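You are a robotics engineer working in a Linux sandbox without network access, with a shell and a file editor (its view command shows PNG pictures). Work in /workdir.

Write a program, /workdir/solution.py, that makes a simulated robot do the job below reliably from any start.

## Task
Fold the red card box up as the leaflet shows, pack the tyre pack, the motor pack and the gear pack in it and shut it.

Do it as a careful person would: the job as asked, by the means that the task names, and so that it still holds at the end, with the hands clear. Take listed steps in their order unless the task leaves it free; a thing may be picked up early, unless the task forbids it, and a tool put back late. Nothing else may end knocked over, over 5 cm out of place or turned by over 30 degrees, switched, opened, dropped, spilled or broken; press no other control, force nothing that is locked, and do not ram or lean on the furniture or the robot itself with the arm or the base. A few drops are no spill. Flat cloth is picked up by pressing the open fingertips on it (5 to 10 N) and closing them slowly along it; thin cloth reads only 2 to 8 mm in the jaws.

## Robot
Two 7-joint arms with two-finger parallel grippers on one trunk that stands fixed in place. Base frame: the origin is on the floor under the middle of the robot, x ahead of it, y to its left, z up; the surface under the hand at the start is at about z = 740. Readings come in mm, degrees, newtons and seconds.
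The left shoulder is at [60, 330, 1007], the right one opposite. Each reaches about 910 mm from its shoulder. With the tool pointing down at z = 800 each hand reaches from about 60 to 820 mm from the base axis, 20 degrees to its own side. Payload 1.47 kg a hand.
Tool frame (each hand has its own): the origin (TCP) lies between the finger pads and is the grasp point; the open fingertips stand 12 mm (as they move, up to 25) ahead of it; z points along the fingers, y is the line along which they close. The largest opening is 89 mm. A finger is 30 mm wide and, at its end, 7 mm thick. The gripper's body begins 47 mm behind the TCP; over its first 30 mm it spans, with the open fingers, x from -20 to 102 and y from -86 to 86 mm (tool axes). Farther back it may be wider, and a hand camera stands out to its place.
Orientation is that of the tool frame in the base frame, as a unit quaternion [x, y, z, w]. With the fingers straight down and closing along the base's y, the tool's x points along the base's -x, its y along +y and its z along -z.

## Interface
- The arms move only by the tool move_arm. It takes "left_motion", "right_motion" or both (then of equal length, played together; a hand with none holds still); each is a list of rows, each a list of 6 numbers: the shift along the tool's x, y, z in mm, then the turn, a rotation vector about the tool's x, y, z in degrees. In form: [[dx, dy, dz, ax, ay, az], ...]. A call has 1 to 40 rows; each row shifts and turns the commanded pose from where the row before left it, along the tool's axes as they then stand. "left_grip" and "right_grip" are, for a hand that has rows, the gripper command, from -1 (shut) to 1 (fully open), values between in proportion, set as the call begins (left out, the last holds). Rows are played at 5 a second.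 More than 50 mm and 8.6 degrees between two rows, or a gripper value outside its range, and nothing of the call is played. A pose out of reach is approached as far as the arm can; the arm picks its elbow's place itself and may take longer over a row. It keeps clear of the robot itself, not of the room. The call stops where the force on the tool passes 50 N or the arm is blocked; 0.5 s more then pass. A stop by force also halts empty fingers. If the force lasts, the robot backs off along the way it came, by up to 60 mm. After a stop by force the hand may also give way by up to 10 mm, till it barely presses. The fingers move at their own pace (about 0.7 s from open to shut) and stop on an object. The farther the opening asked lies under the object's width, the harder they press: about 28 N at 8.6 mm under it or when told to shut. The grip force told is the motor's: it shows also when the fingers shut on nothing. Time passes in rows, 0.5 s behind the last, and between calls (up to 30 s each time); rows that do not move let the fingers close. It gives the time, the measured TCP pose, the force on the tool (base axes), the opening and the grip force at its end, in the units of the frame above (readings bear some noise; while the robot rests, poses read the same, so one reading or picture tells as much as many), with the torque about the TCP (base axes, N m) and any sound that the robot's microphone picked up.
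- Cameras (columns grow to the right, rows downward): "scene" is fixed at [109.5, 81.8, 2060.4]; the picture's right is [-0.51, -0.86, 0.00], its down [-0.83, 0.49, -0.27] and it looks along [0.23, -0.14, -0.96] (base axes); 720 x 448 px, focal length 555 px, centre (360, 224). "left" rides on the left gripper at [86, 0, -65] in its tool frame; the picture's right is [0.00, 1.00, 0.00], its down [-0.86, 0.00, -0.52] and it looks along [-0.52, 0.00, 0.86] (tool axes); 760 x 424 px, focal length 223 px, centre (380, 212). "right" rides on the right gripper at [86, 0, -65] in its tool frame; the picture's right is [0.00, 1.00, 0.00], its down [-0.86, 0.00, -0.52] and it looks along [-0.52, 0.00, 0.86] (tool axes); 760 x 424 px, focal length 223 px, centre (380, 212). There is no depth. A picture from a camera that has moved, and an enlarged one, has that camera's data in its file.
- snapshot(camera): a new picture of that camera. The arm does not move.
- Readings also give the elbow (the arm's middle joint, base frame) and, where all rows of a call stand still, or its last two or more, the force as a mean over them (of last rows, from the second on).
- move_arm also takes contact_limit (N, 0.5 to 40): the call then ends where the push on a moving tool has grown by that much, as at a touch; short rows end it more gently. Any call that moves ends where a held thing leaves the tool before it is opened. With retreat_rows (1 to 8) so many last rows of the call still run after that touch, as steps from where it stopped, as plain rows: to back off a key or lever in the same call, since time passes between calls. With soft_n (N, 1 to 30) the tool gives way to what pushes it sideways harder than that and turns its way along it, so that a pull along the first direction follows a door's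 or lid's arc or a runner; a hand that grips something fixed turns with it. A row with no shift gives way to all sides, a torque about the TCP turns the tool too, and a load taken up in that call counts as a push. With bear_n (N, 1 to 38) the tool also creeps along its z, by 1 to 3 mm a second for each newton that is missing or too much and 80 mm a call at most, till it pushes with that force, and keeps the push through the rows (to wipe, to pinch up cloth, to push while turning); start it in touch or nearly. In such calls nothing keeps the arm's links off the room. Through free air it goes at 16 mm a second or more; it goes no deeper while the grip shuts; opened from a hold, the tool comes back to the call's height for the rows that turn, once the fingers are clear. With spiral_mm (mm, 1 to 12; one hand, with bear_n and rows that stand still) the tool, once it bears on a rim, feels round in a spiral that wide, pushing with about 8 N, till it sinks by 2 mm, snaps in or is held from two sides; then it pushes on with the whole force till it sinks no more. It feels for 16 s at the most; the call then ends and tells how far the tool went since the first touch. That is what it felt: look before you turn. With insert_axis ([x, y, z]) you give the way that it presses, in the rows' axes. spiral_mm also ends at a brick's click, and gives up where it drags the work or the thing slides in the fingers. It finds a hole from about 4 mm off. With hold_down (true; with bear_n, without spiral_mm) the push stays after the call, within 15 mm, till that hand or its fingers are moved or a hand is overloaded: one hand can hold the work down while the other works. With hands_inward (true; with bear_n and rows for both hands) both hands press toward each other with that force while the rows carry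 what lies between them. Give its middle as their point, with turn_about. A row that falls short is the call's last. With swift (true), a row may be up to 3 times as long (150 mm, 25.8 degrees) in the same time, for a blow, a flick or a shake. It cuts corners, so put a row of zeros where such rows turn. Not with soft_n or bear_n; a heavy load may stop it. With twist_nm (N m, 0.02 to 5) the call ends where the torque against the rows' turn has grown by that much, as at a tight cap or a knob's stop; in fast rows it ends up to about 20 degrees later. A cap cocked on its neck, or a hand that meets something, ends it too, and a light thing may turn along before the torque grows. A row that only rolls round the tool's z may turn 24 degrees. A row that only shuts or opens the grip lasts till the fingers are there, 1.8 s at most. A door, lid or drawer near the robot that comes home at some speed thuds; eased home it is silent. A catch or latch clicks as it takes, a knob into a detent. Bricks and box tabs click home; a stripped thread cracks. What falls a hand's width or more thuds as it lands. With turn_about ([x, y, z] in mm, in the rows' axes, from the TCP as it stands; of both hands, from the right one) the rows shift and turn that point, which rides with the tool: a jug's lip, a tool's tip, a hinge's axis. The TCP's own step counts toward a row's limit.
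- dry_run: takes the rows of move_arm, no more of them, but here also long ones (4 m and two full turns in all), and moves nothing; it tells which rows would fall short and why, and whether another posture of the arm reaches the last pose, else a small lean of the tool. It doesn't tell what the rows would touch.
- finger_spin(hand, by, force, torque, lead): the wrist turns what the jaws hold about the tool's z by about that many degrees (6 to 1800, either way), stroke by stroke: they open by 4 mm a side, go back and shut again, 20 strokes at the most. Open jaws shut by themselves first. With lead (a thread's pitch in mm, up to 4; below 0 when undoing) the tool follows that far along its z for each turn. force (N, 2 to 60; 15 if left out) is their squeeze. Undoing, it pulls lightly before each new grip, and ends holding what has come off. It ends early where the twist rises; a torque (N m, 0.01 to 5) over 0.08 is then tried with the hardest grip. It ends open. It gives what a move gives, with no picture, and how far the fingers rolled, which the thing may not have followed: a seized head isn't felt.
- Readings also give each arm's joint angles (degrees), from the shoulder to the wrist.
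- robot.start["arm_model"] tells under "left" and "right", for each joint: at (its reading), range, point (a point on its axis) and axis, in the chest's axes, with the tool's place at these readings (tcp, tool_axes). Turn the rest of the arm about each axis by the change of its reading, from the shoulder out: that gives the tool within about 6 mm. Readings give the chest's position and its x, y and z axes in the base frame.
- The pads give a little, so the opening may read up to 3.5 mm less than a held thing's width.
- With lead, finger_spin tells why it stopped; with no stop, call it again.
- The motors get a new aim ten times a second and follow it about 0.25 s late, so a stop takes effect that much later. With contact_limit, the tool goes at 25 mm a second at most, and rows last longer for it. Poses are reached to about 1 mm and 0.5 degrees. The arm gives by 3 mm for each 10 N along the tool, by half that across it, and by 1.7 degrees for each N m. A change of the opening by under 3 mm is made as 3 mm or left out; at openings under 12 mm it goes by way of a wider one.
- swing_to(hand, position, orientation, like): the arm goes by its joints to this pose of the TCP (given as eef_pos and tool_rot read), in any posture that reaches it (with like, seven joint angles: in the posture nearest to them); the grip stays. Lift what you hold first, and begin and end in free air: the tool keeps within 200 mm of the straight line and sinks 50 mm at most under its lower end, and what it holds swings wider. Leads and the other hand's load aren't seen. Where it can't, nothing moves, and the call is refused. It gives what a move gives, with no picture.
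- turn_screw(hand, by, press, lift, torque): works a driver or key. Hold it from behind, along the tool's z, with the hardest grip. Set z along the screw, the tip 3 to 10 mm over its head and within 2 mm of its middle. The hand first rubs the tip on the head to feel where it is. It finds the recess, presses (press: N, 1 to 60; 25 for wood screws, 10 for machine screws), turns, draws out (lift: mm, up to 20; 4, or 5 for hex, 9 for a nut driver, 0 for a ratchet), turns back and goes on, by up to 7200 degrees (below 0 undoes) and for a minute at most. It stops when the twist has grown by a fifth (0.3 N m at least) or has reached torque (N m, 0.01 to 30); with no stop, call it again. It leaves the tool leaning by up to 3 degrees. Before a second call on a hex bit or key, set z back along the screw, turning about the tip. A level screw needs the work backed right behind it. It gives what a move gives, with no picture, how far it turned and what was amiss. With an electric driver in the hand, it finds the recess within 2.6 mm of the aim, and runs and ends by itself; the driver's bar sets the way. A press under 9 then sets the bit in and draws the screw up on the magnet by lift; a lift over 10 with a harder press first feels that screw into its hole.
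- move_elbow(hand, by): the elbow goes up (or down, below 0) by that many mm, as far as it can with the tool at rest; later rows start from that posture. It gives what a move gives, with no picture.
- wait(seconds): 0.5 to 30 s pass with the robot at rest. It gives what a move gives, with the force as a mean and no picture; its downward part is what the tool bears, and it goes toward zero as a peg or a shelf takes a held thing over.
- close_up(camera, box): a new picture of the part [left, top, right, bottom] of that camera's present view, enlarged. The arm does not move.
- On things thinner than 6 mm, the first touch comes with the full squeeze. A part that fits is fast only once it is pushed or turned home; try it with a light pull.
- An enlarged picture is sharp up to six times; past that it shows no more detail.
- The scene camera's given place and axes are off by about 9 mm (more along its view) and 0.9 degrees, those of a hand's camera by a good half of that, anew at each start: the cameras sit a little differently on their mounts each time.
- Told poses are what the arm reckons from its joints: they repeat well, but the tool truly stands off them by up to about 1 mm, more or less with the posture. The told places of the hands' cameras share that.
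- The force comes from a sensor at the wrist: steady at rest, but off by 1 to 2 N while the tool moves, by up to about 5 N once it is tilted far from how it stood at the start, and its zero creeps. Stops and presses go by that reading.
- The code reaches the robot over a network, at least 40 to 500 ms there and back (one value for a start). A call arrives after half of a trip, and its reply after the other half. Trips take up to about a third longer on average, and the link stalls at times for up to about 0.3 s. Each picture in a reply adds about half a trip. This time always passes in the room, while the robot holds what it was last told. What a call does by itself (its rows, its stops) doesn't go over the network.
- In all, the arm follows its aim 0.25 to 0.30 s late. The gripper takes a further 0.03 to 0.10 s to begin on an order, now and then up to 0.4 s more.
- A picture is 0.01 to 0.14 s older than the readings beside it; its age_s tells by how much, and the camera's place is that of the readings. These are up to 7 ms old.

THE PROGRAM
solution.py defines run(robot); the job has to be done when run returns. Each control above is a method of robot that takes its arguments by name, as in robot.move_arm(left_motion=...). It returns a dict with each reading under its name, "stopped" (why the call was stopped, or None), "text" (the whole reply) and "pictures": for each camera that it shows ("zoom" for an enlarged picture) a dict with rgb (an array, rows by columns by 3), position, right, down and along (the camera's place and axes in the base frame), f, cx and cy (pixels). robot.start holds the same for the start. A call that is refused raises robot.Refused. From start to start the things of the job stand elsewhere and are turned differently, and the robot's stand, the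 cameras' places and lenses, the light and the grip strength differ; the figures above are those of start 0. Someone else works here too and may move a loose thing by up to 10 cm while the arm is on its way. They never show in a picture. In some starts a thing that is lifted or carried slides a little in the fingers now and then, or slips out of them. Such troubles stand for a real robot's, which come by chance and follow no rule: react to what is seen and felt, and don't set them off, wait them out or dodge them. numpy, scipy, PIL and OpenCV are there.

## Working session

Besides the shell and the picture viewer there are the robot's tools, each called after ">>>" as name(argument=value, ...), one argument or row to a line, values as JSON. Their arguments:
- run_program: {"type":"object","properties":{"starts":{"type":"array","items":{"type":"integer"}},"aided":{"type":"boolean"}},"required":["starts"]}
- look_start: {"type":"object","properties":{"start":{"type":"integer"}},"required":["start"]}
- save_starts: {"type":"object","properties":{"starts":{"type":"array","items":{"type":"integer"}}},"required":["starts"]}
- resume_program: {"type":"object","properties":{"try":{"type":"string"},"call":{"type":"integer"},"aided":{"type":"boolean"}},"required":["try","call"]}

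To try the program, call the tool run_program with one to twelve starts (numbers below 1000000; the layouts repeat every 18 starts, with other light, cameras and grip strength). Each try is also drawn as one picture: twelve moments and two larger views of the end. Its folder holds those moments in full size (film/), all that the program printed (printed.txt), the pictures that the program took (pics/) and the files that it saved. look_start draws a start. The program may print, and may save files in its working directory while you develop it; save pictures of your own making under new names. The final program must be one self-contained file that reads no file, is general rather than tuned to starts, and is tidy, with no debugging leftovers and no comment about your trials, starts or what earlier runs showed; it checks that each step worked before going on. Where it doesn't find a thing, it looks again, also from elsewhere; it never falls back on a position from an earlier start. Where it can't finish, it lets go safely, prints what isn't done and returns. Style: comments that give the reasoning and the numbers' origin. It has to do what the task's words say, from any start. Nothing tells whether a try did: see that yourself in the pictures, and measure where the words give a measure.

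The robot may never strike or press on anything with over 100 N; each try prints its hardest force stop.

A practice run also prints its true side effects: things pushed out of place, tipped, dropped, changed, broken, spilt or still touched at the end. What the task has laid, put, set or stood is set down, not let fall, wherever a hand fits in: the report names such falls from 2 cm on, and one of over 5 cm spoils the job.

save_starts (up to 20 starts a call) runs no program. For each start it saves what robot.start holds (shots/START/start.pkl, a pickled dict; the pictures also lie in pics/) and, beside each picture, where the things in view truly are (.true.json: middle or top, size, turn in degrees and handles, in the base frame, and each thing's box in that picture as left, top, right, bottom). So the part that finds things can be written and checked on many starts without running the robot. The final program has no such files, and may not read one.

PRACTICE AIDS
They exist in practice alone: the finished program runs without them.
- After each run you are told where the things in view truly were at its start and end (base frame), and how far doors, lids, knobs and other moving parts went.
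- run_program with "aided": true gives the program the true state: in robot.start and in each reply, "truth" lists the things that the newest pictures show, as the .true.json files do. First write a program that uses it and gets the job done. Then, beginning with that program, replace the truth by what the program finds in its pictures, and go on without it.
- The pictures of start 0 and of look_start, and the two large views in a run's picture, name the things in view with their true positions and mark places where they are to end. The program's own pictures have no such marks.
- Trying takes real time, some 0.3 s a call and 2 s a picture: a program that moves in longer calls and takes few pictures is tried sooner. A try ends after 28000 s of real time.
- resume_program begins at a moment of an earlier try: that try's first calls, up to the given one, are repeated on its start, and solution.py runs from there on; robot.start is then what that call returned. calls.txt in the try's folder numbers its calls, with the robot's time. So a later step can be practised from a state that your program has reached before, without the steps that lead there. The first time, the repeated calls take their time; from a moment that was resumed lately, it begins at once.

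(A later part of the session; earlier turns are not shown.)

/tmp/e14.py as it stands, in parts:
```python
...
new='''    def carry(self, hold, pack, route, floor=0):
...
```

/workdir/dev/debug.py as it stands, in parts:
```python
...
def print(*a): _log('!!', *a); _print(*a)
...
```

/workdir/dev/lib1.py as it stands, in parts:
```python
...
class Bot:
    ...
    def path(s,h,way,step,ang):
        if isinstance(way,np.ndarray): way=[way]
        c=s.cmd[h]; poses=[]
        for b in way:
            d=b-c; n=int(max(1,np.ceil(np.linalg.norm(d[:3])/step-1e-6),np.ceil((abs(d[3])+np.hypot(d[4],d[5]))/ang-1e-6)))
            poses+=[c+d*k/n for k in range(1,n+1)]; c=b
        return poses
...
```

```bash
cd /workdir; python3 - <<'E'
from PIL import Image
import glob,os
for d in sorted(glob.glob('runs/07[23]_*')):
    im=Image.open(d+'/film.png'); f=sorted(glob.glob(d+'/film/*'))
    p=sorted(glob.glob(d+'/pics/*.png'))
    print(d, im.size, Image.open(f[-1]).size, os.path.basename(f[-1]), [os.path.basename(x) for x in p[-3:]])
E
for d in runs/07[23]_*; do cmp -s $d/solution.py solution.py && echo same || echo DIFF $d; done | sort | uniq -c
```

```text
runs/072_start60002 (1280, 1000) (640, 400) 11_1240s.png ['548_right.png', '580_right.png', '582_right.png']
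runs/072_start61003 (1280, 1000) (640, 400) 11_1131s.png ['525_right.png', '557_right.png', '559_right.png']
runs/072_start62004 (1280, 1000) (640, 400) 11_1274s.png ['533_right.png', '565_right.png', '567_right.png']
runs/072_start63005 (1280, 1000) (640, 400) 11_1206s.png ['533_right.png', '565_right.png', '567_right.png']
runs/072_start64006 (1280, 1000) (640, 400) 11_1076s.png ['512_right.png', '544_right.png', '546_right.png']
runs/072_start65007 (1280, 1000) (640, 400) 11_1142s.png ['547_right.png', '579_right.png', '581_right.png']
runs/072_start66008 (1280, 1000) (640, 400) 11_1157s.png ['530_right.png', '562_right.png', '564_right.png']
runs/072_start67009 (1280, 1000) (640, 400) 11_1120s.png ['533_right.png', '565_right.png', '567_right.png']
runs/072_start68010 (1280, 1000) (640, 400) 11_1128s.png ['530_right.png', '563_right.png', '565_right.png']
runs/072_start69011 (1280, 1000) (640, 400) 11_1048s.png ['527_right.png', '559_right.png', '561_right.png']
runs/072_start70012 (1280, 1000) (640, 400) 11_1130s.png ['543_right.png', '575_right.png', '577_right.png']
runs/072_start71013 (1280, 1000) (640, 400) 11_1221s.png ['549_right.png', '581_right.png', '583_right.png']
runs/073_start72014 (1280, 1000) (640, 400) 11_1292s.png ['542_right.png', '574_right.png', '576_right.png']
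runs/073_start73015 (1280, 1000) (640, 400) 11_1229s.png ['531_right.png', '563_right.png', '565_right.png']
runs/073_start74016 (1280, 1000) (640, 400) 11_1340s.png ['581_right.png', '613_right.png', '615_right.png']
runs/073_start75017 (1280, 1000) (640, 400) 11_1296s.png ['539_right.png', '571_right.png', '573_right.png']
runs/073_start76018 (1280, 1000) (640, 400) 11_1182s.png ['540_right.png', '572_right.png', '574_right.png']
runs/073_start77019 (1280, 1000) (640, 400) 11_1132s.png ['545_right.png', '577_right.png', '579_right.png']
     18 same
```

View /workdir/runs/072_start60002/film.png

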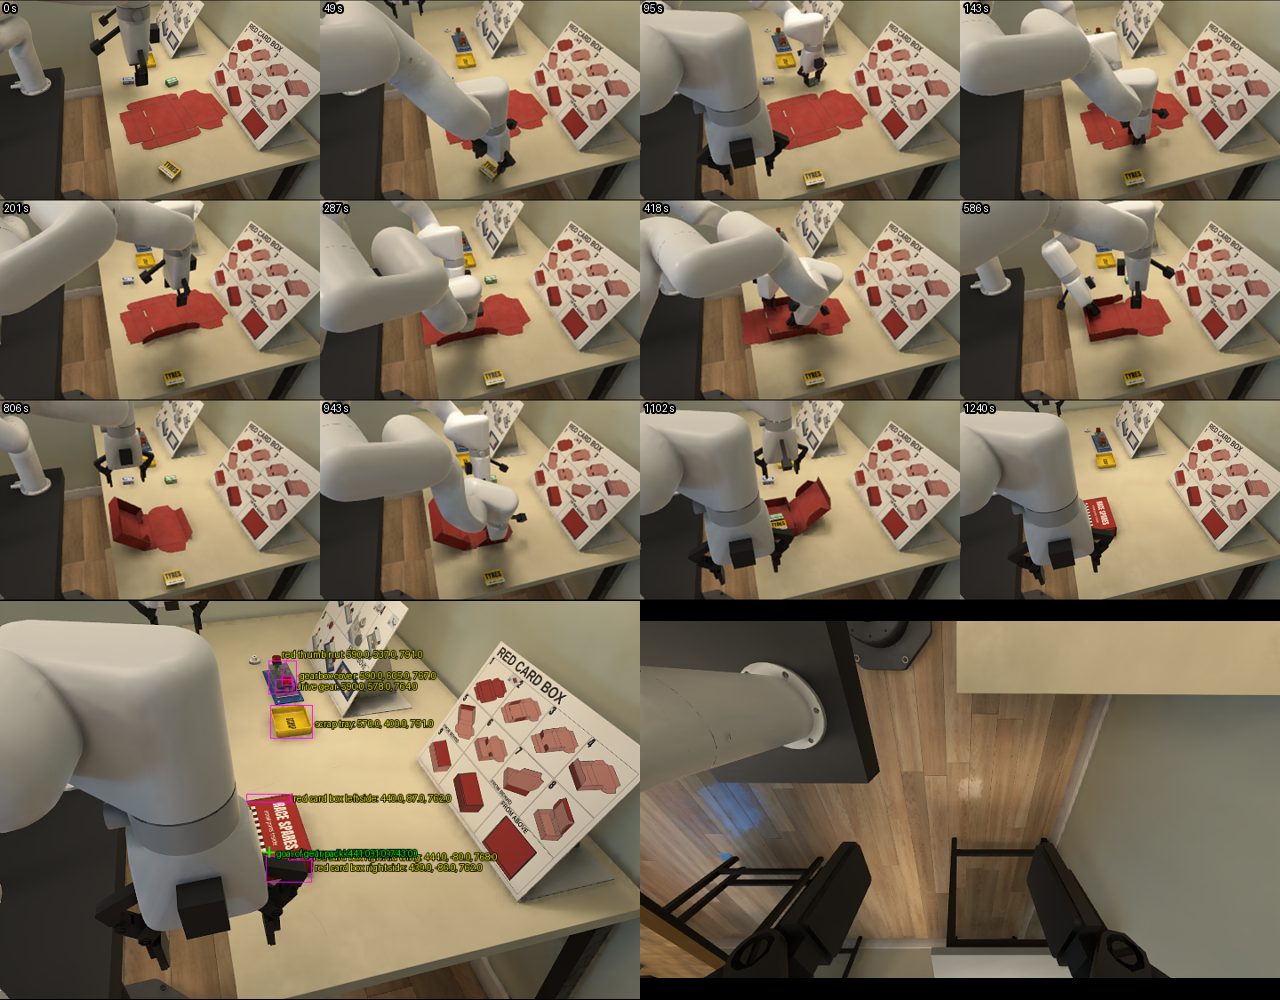

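```bash
cd /workdir; python3 - <<'E'
from PIL import Image, ImageDraw
import glob,os
ds=sorted(glob.glob('runs/07[23]_*'))
for name,pick in (('hand',lambda d:sorted(glob.glob(d+'/pics/*.png'))[-1]),('film',lambda d:sorted(glob.glob(d+'/film/*'))[-1])):
    for part in range(2):
        ims=[]
        for d in ds[part*9:part*9+9]:
            im=Image.open(pick(d)).convert('RGB')
            if name=='film': im=im.crop((130,100,450,340)).resize((560,420),Image.LANCZOS)
            else: im=im.resize((608,339),Image.LANCZOS)
            ImageDraw.Draw(im).text((3,3),d[-5:],fill=(255,255,0),stroke_width=1,stroke_fill=(0,0,0))
            ims.append(im)
        w,h=ims[0].size
        W=Image.new('RGB',(w*3,h*3))
        for k,i in enumerate(ims): W.paste(i,((k%3)*w,(k//3)*h))
        W.save(f'/tmp/end_{name}_{part}.png')
E
```

```text
(no output)
```

View /tmp/end_hand_0.png

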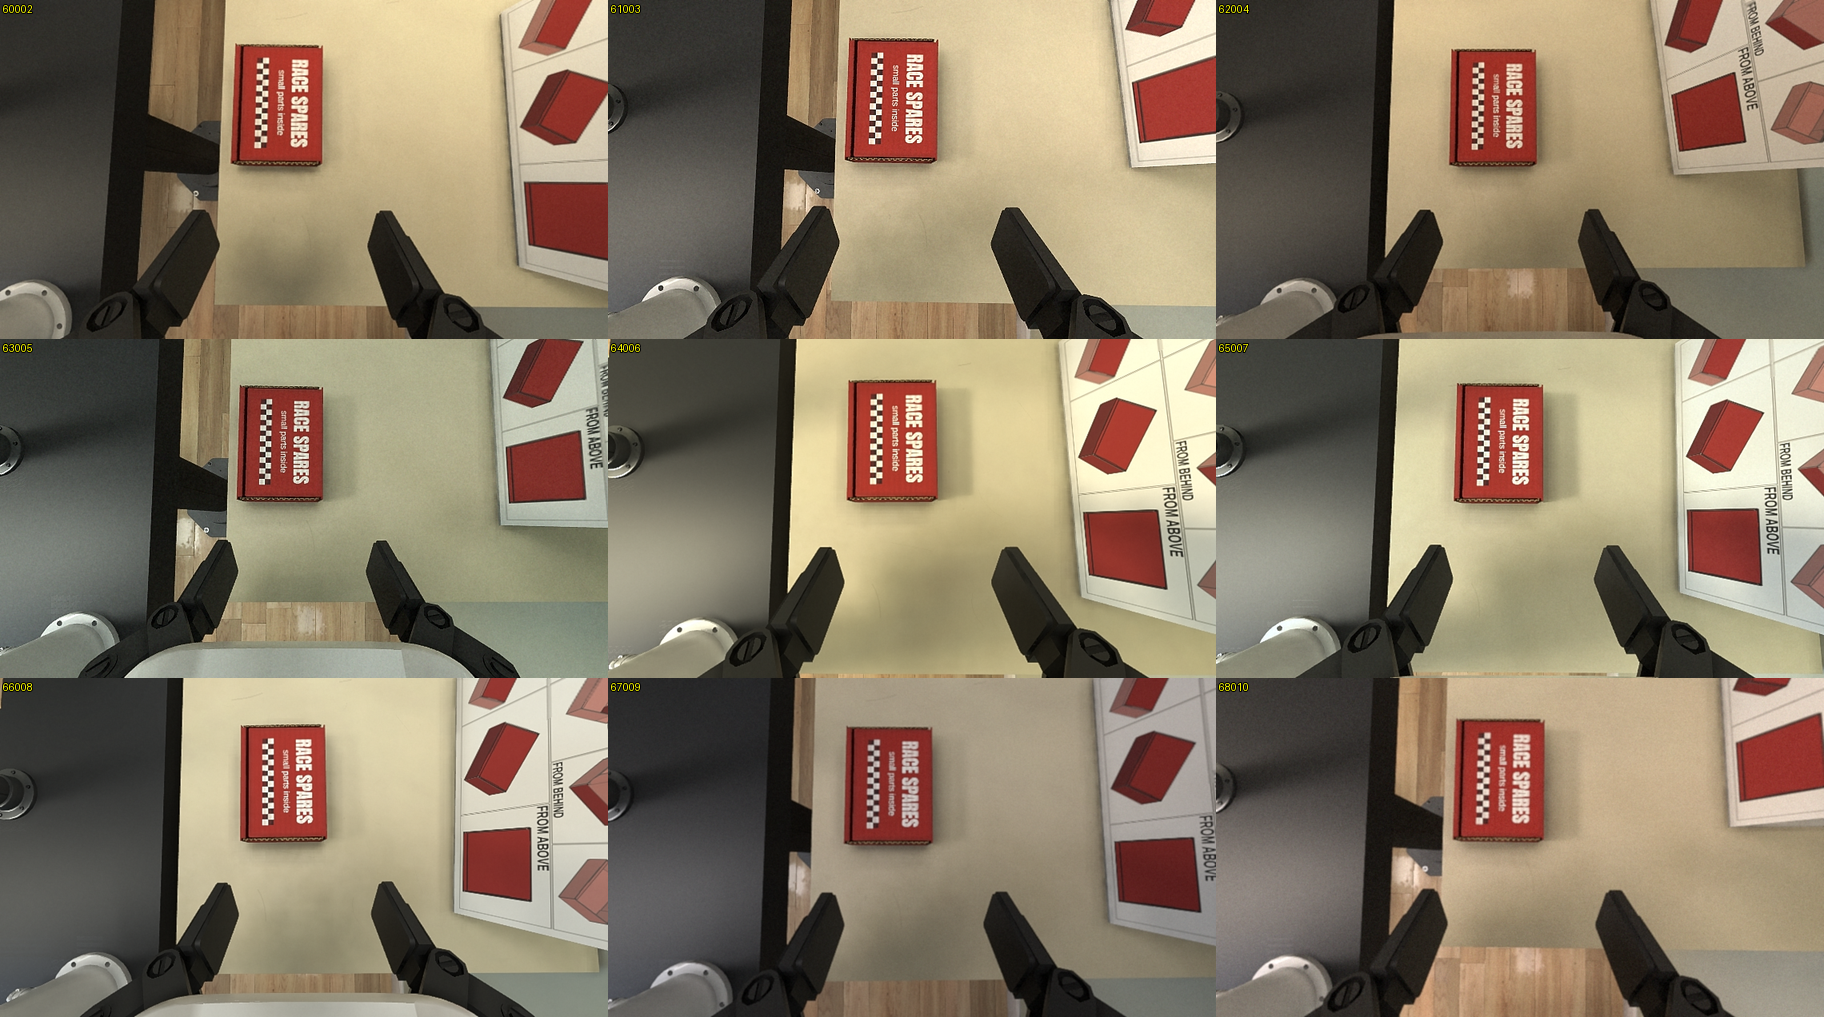

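View /tmp/end_hand_1.png

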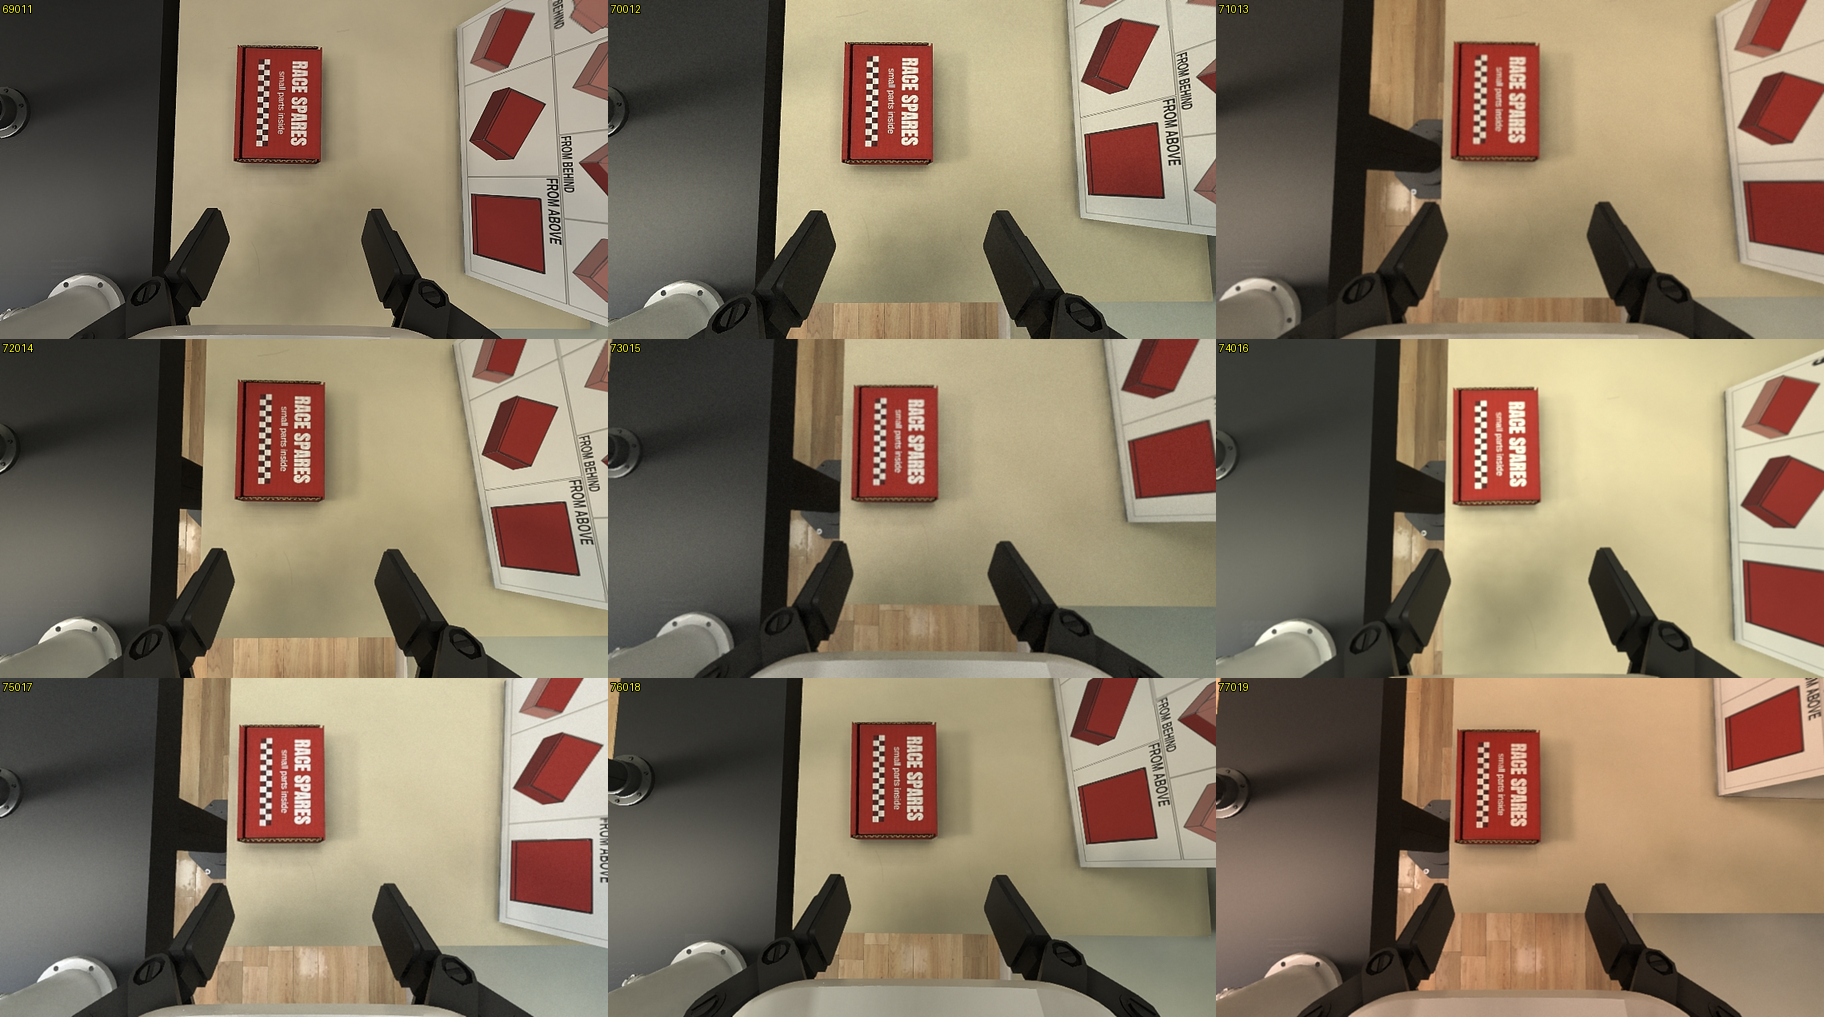

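View /tmp/end_film_0.png

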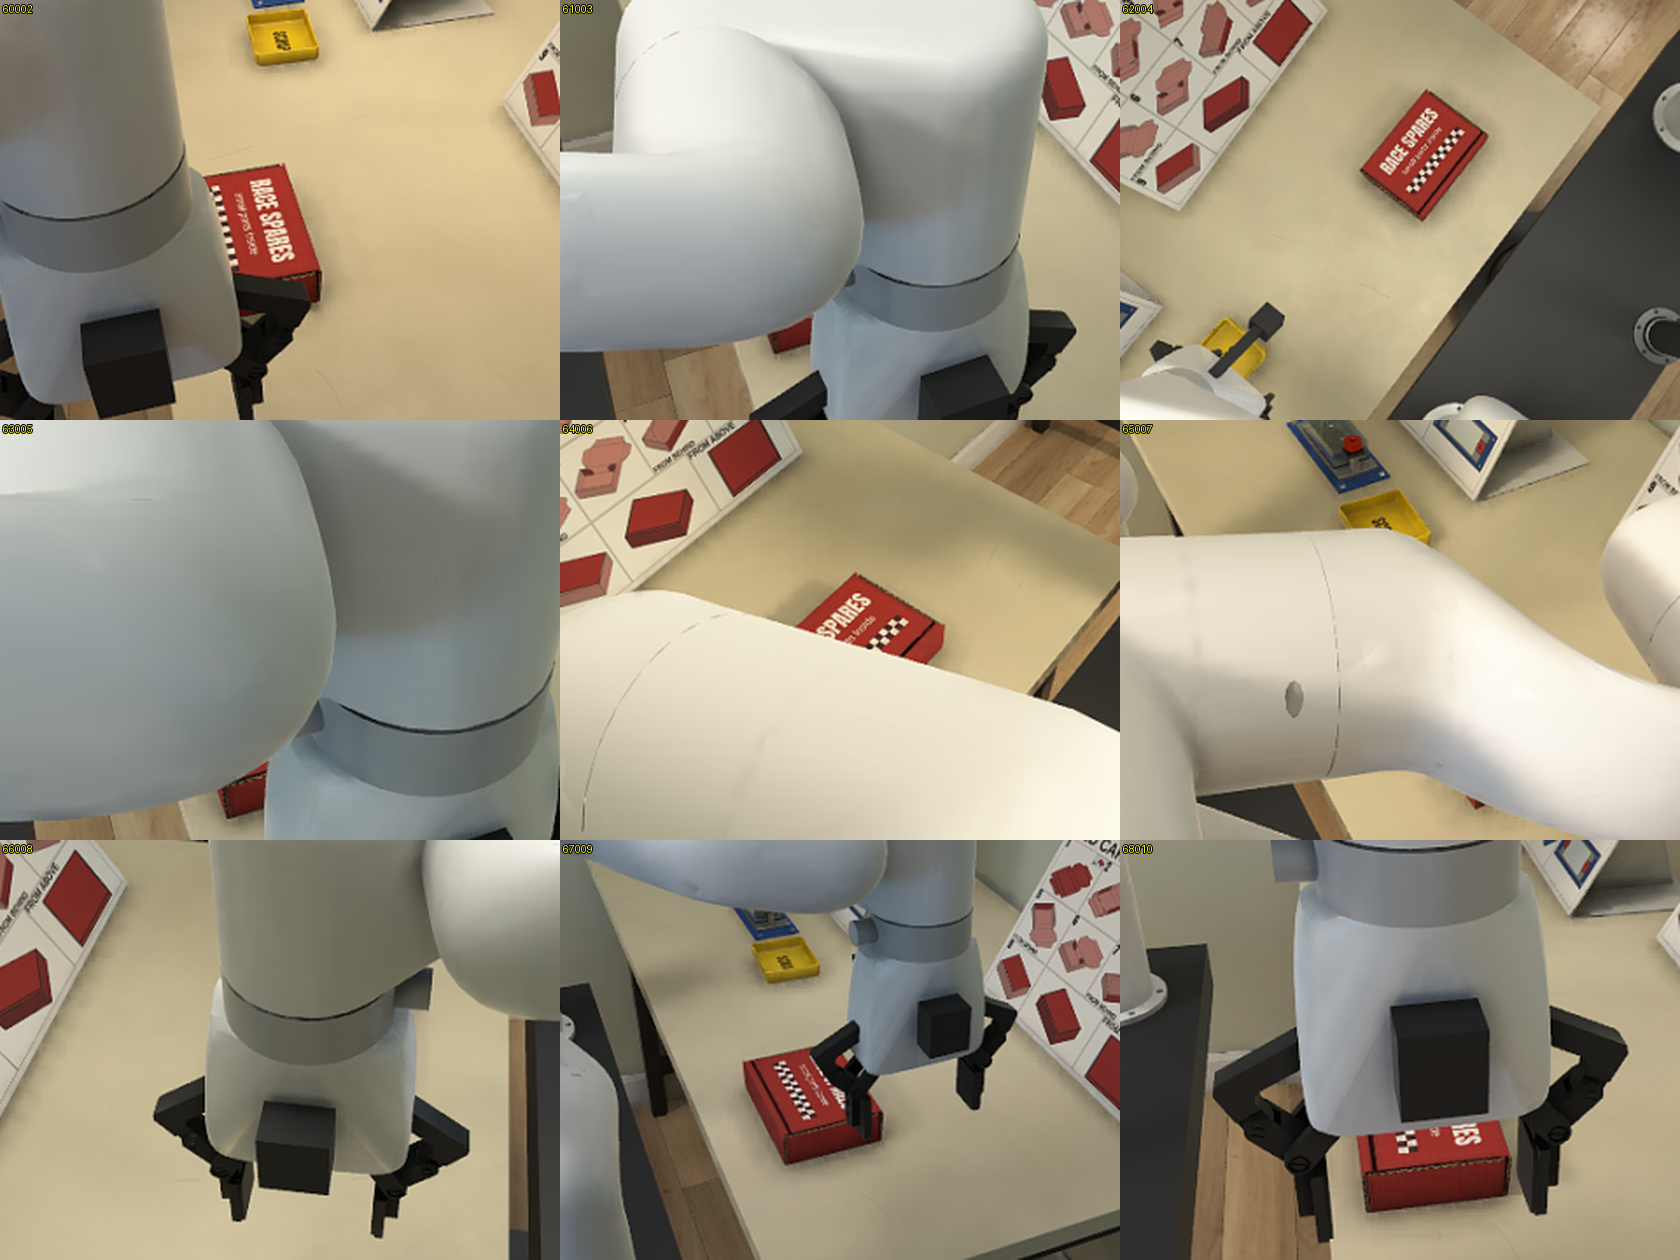

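View /tmp/end_film_1.png

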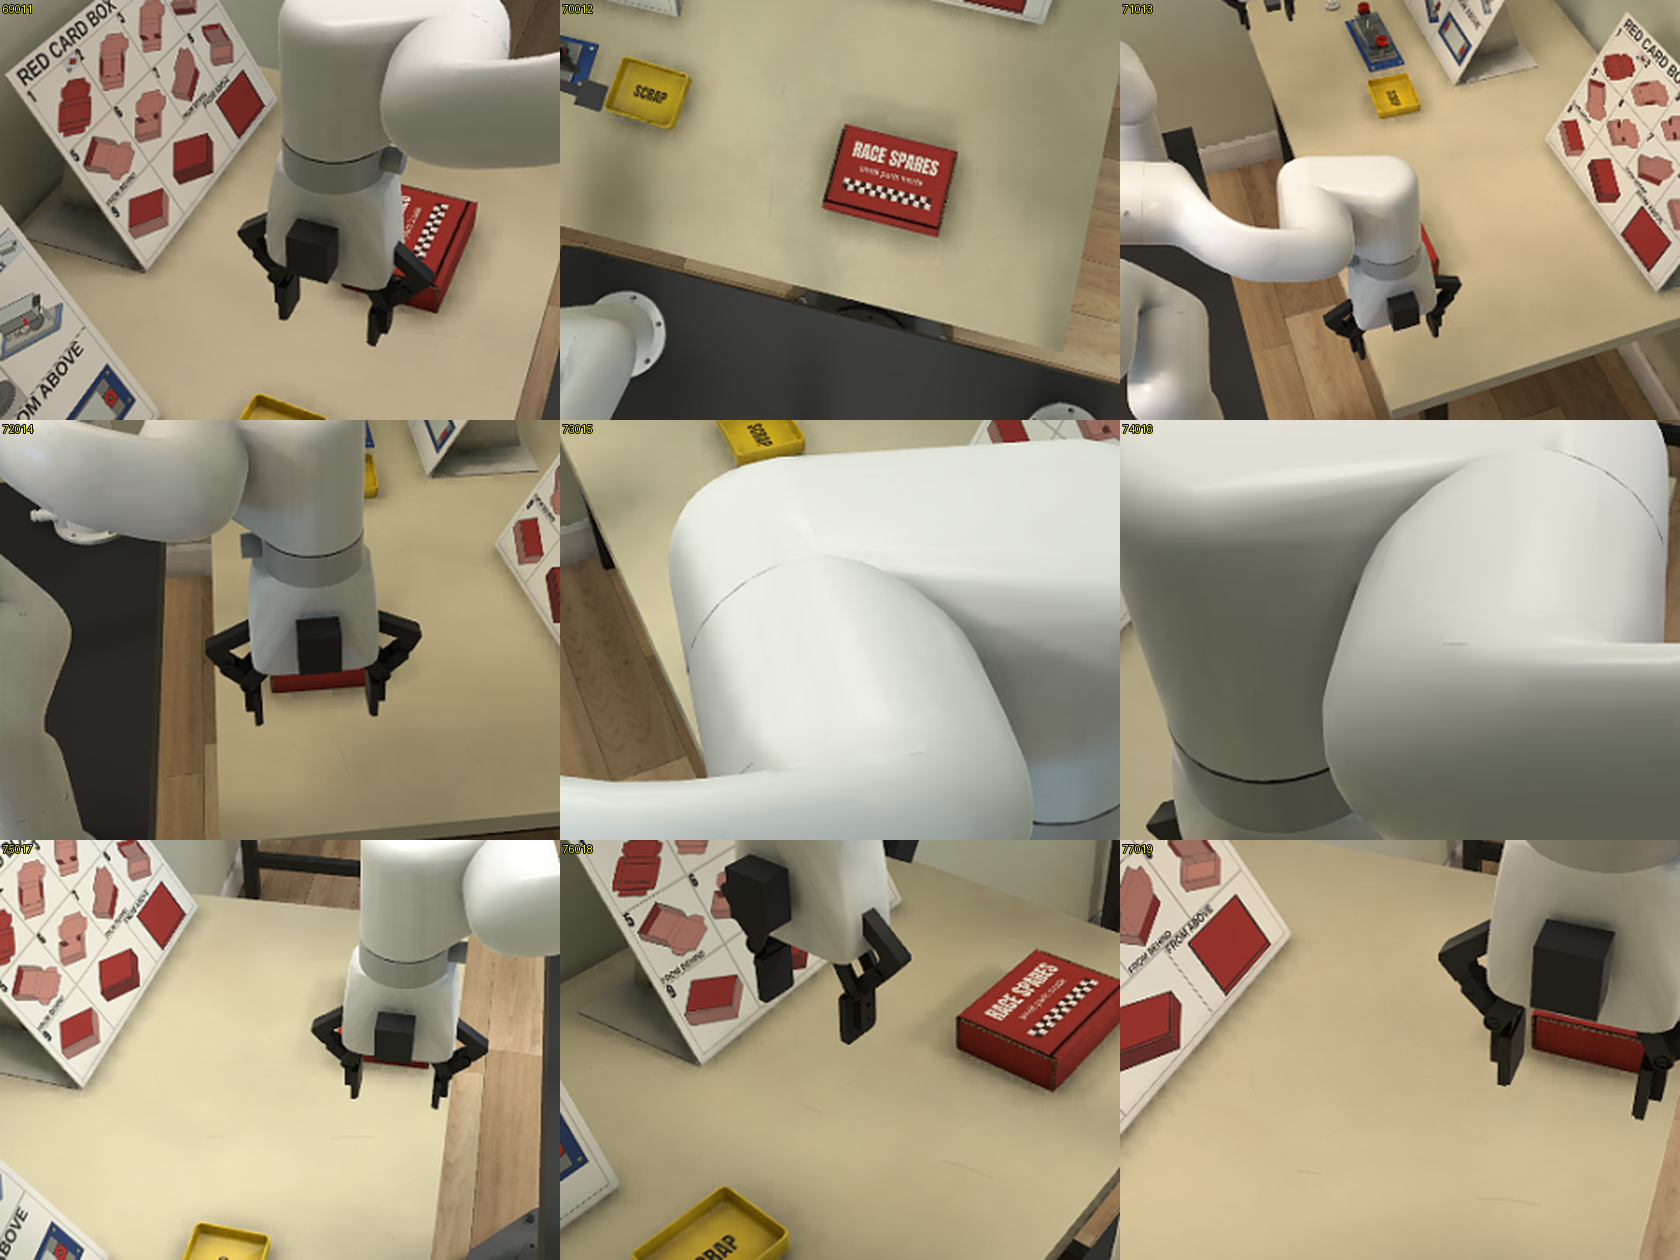

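```bash
cd /workdir; for d in runs/07[23]_*; do echo "== ${d##*start}: $(cat $d/printed.txt | tr '\n' '|' | cut -c1-420)"; done; python3 -m py_compile solution.py && echo compiles; grep -nE "open\(|np\.load|pickle|imread|truth" solution.py | head
```

```text
== 60002: 
== 61003: 
== 62004: 
== 63005: 
== 64006: 
== 65007: 
== 66008: setting the tyre pack aside: the fingers missed it|setting the tyre pack aside: it is not where it was|
== 67009: packing the gear pack: the fingers missed it|
== 68010: 
== 69011: 
== 70012: 
== 71013: 
== 72014: 
== 73015: 
== 74016: 
== 75017: 
== 76018: setting the tyre pack aside: the fingers missed it|setting the tyre pack aside: it is not where it was|
== 77019: setting the tyre pack aside: the fingers missed it|setting the tyre pack aside: it is not where it was|
compiles
```

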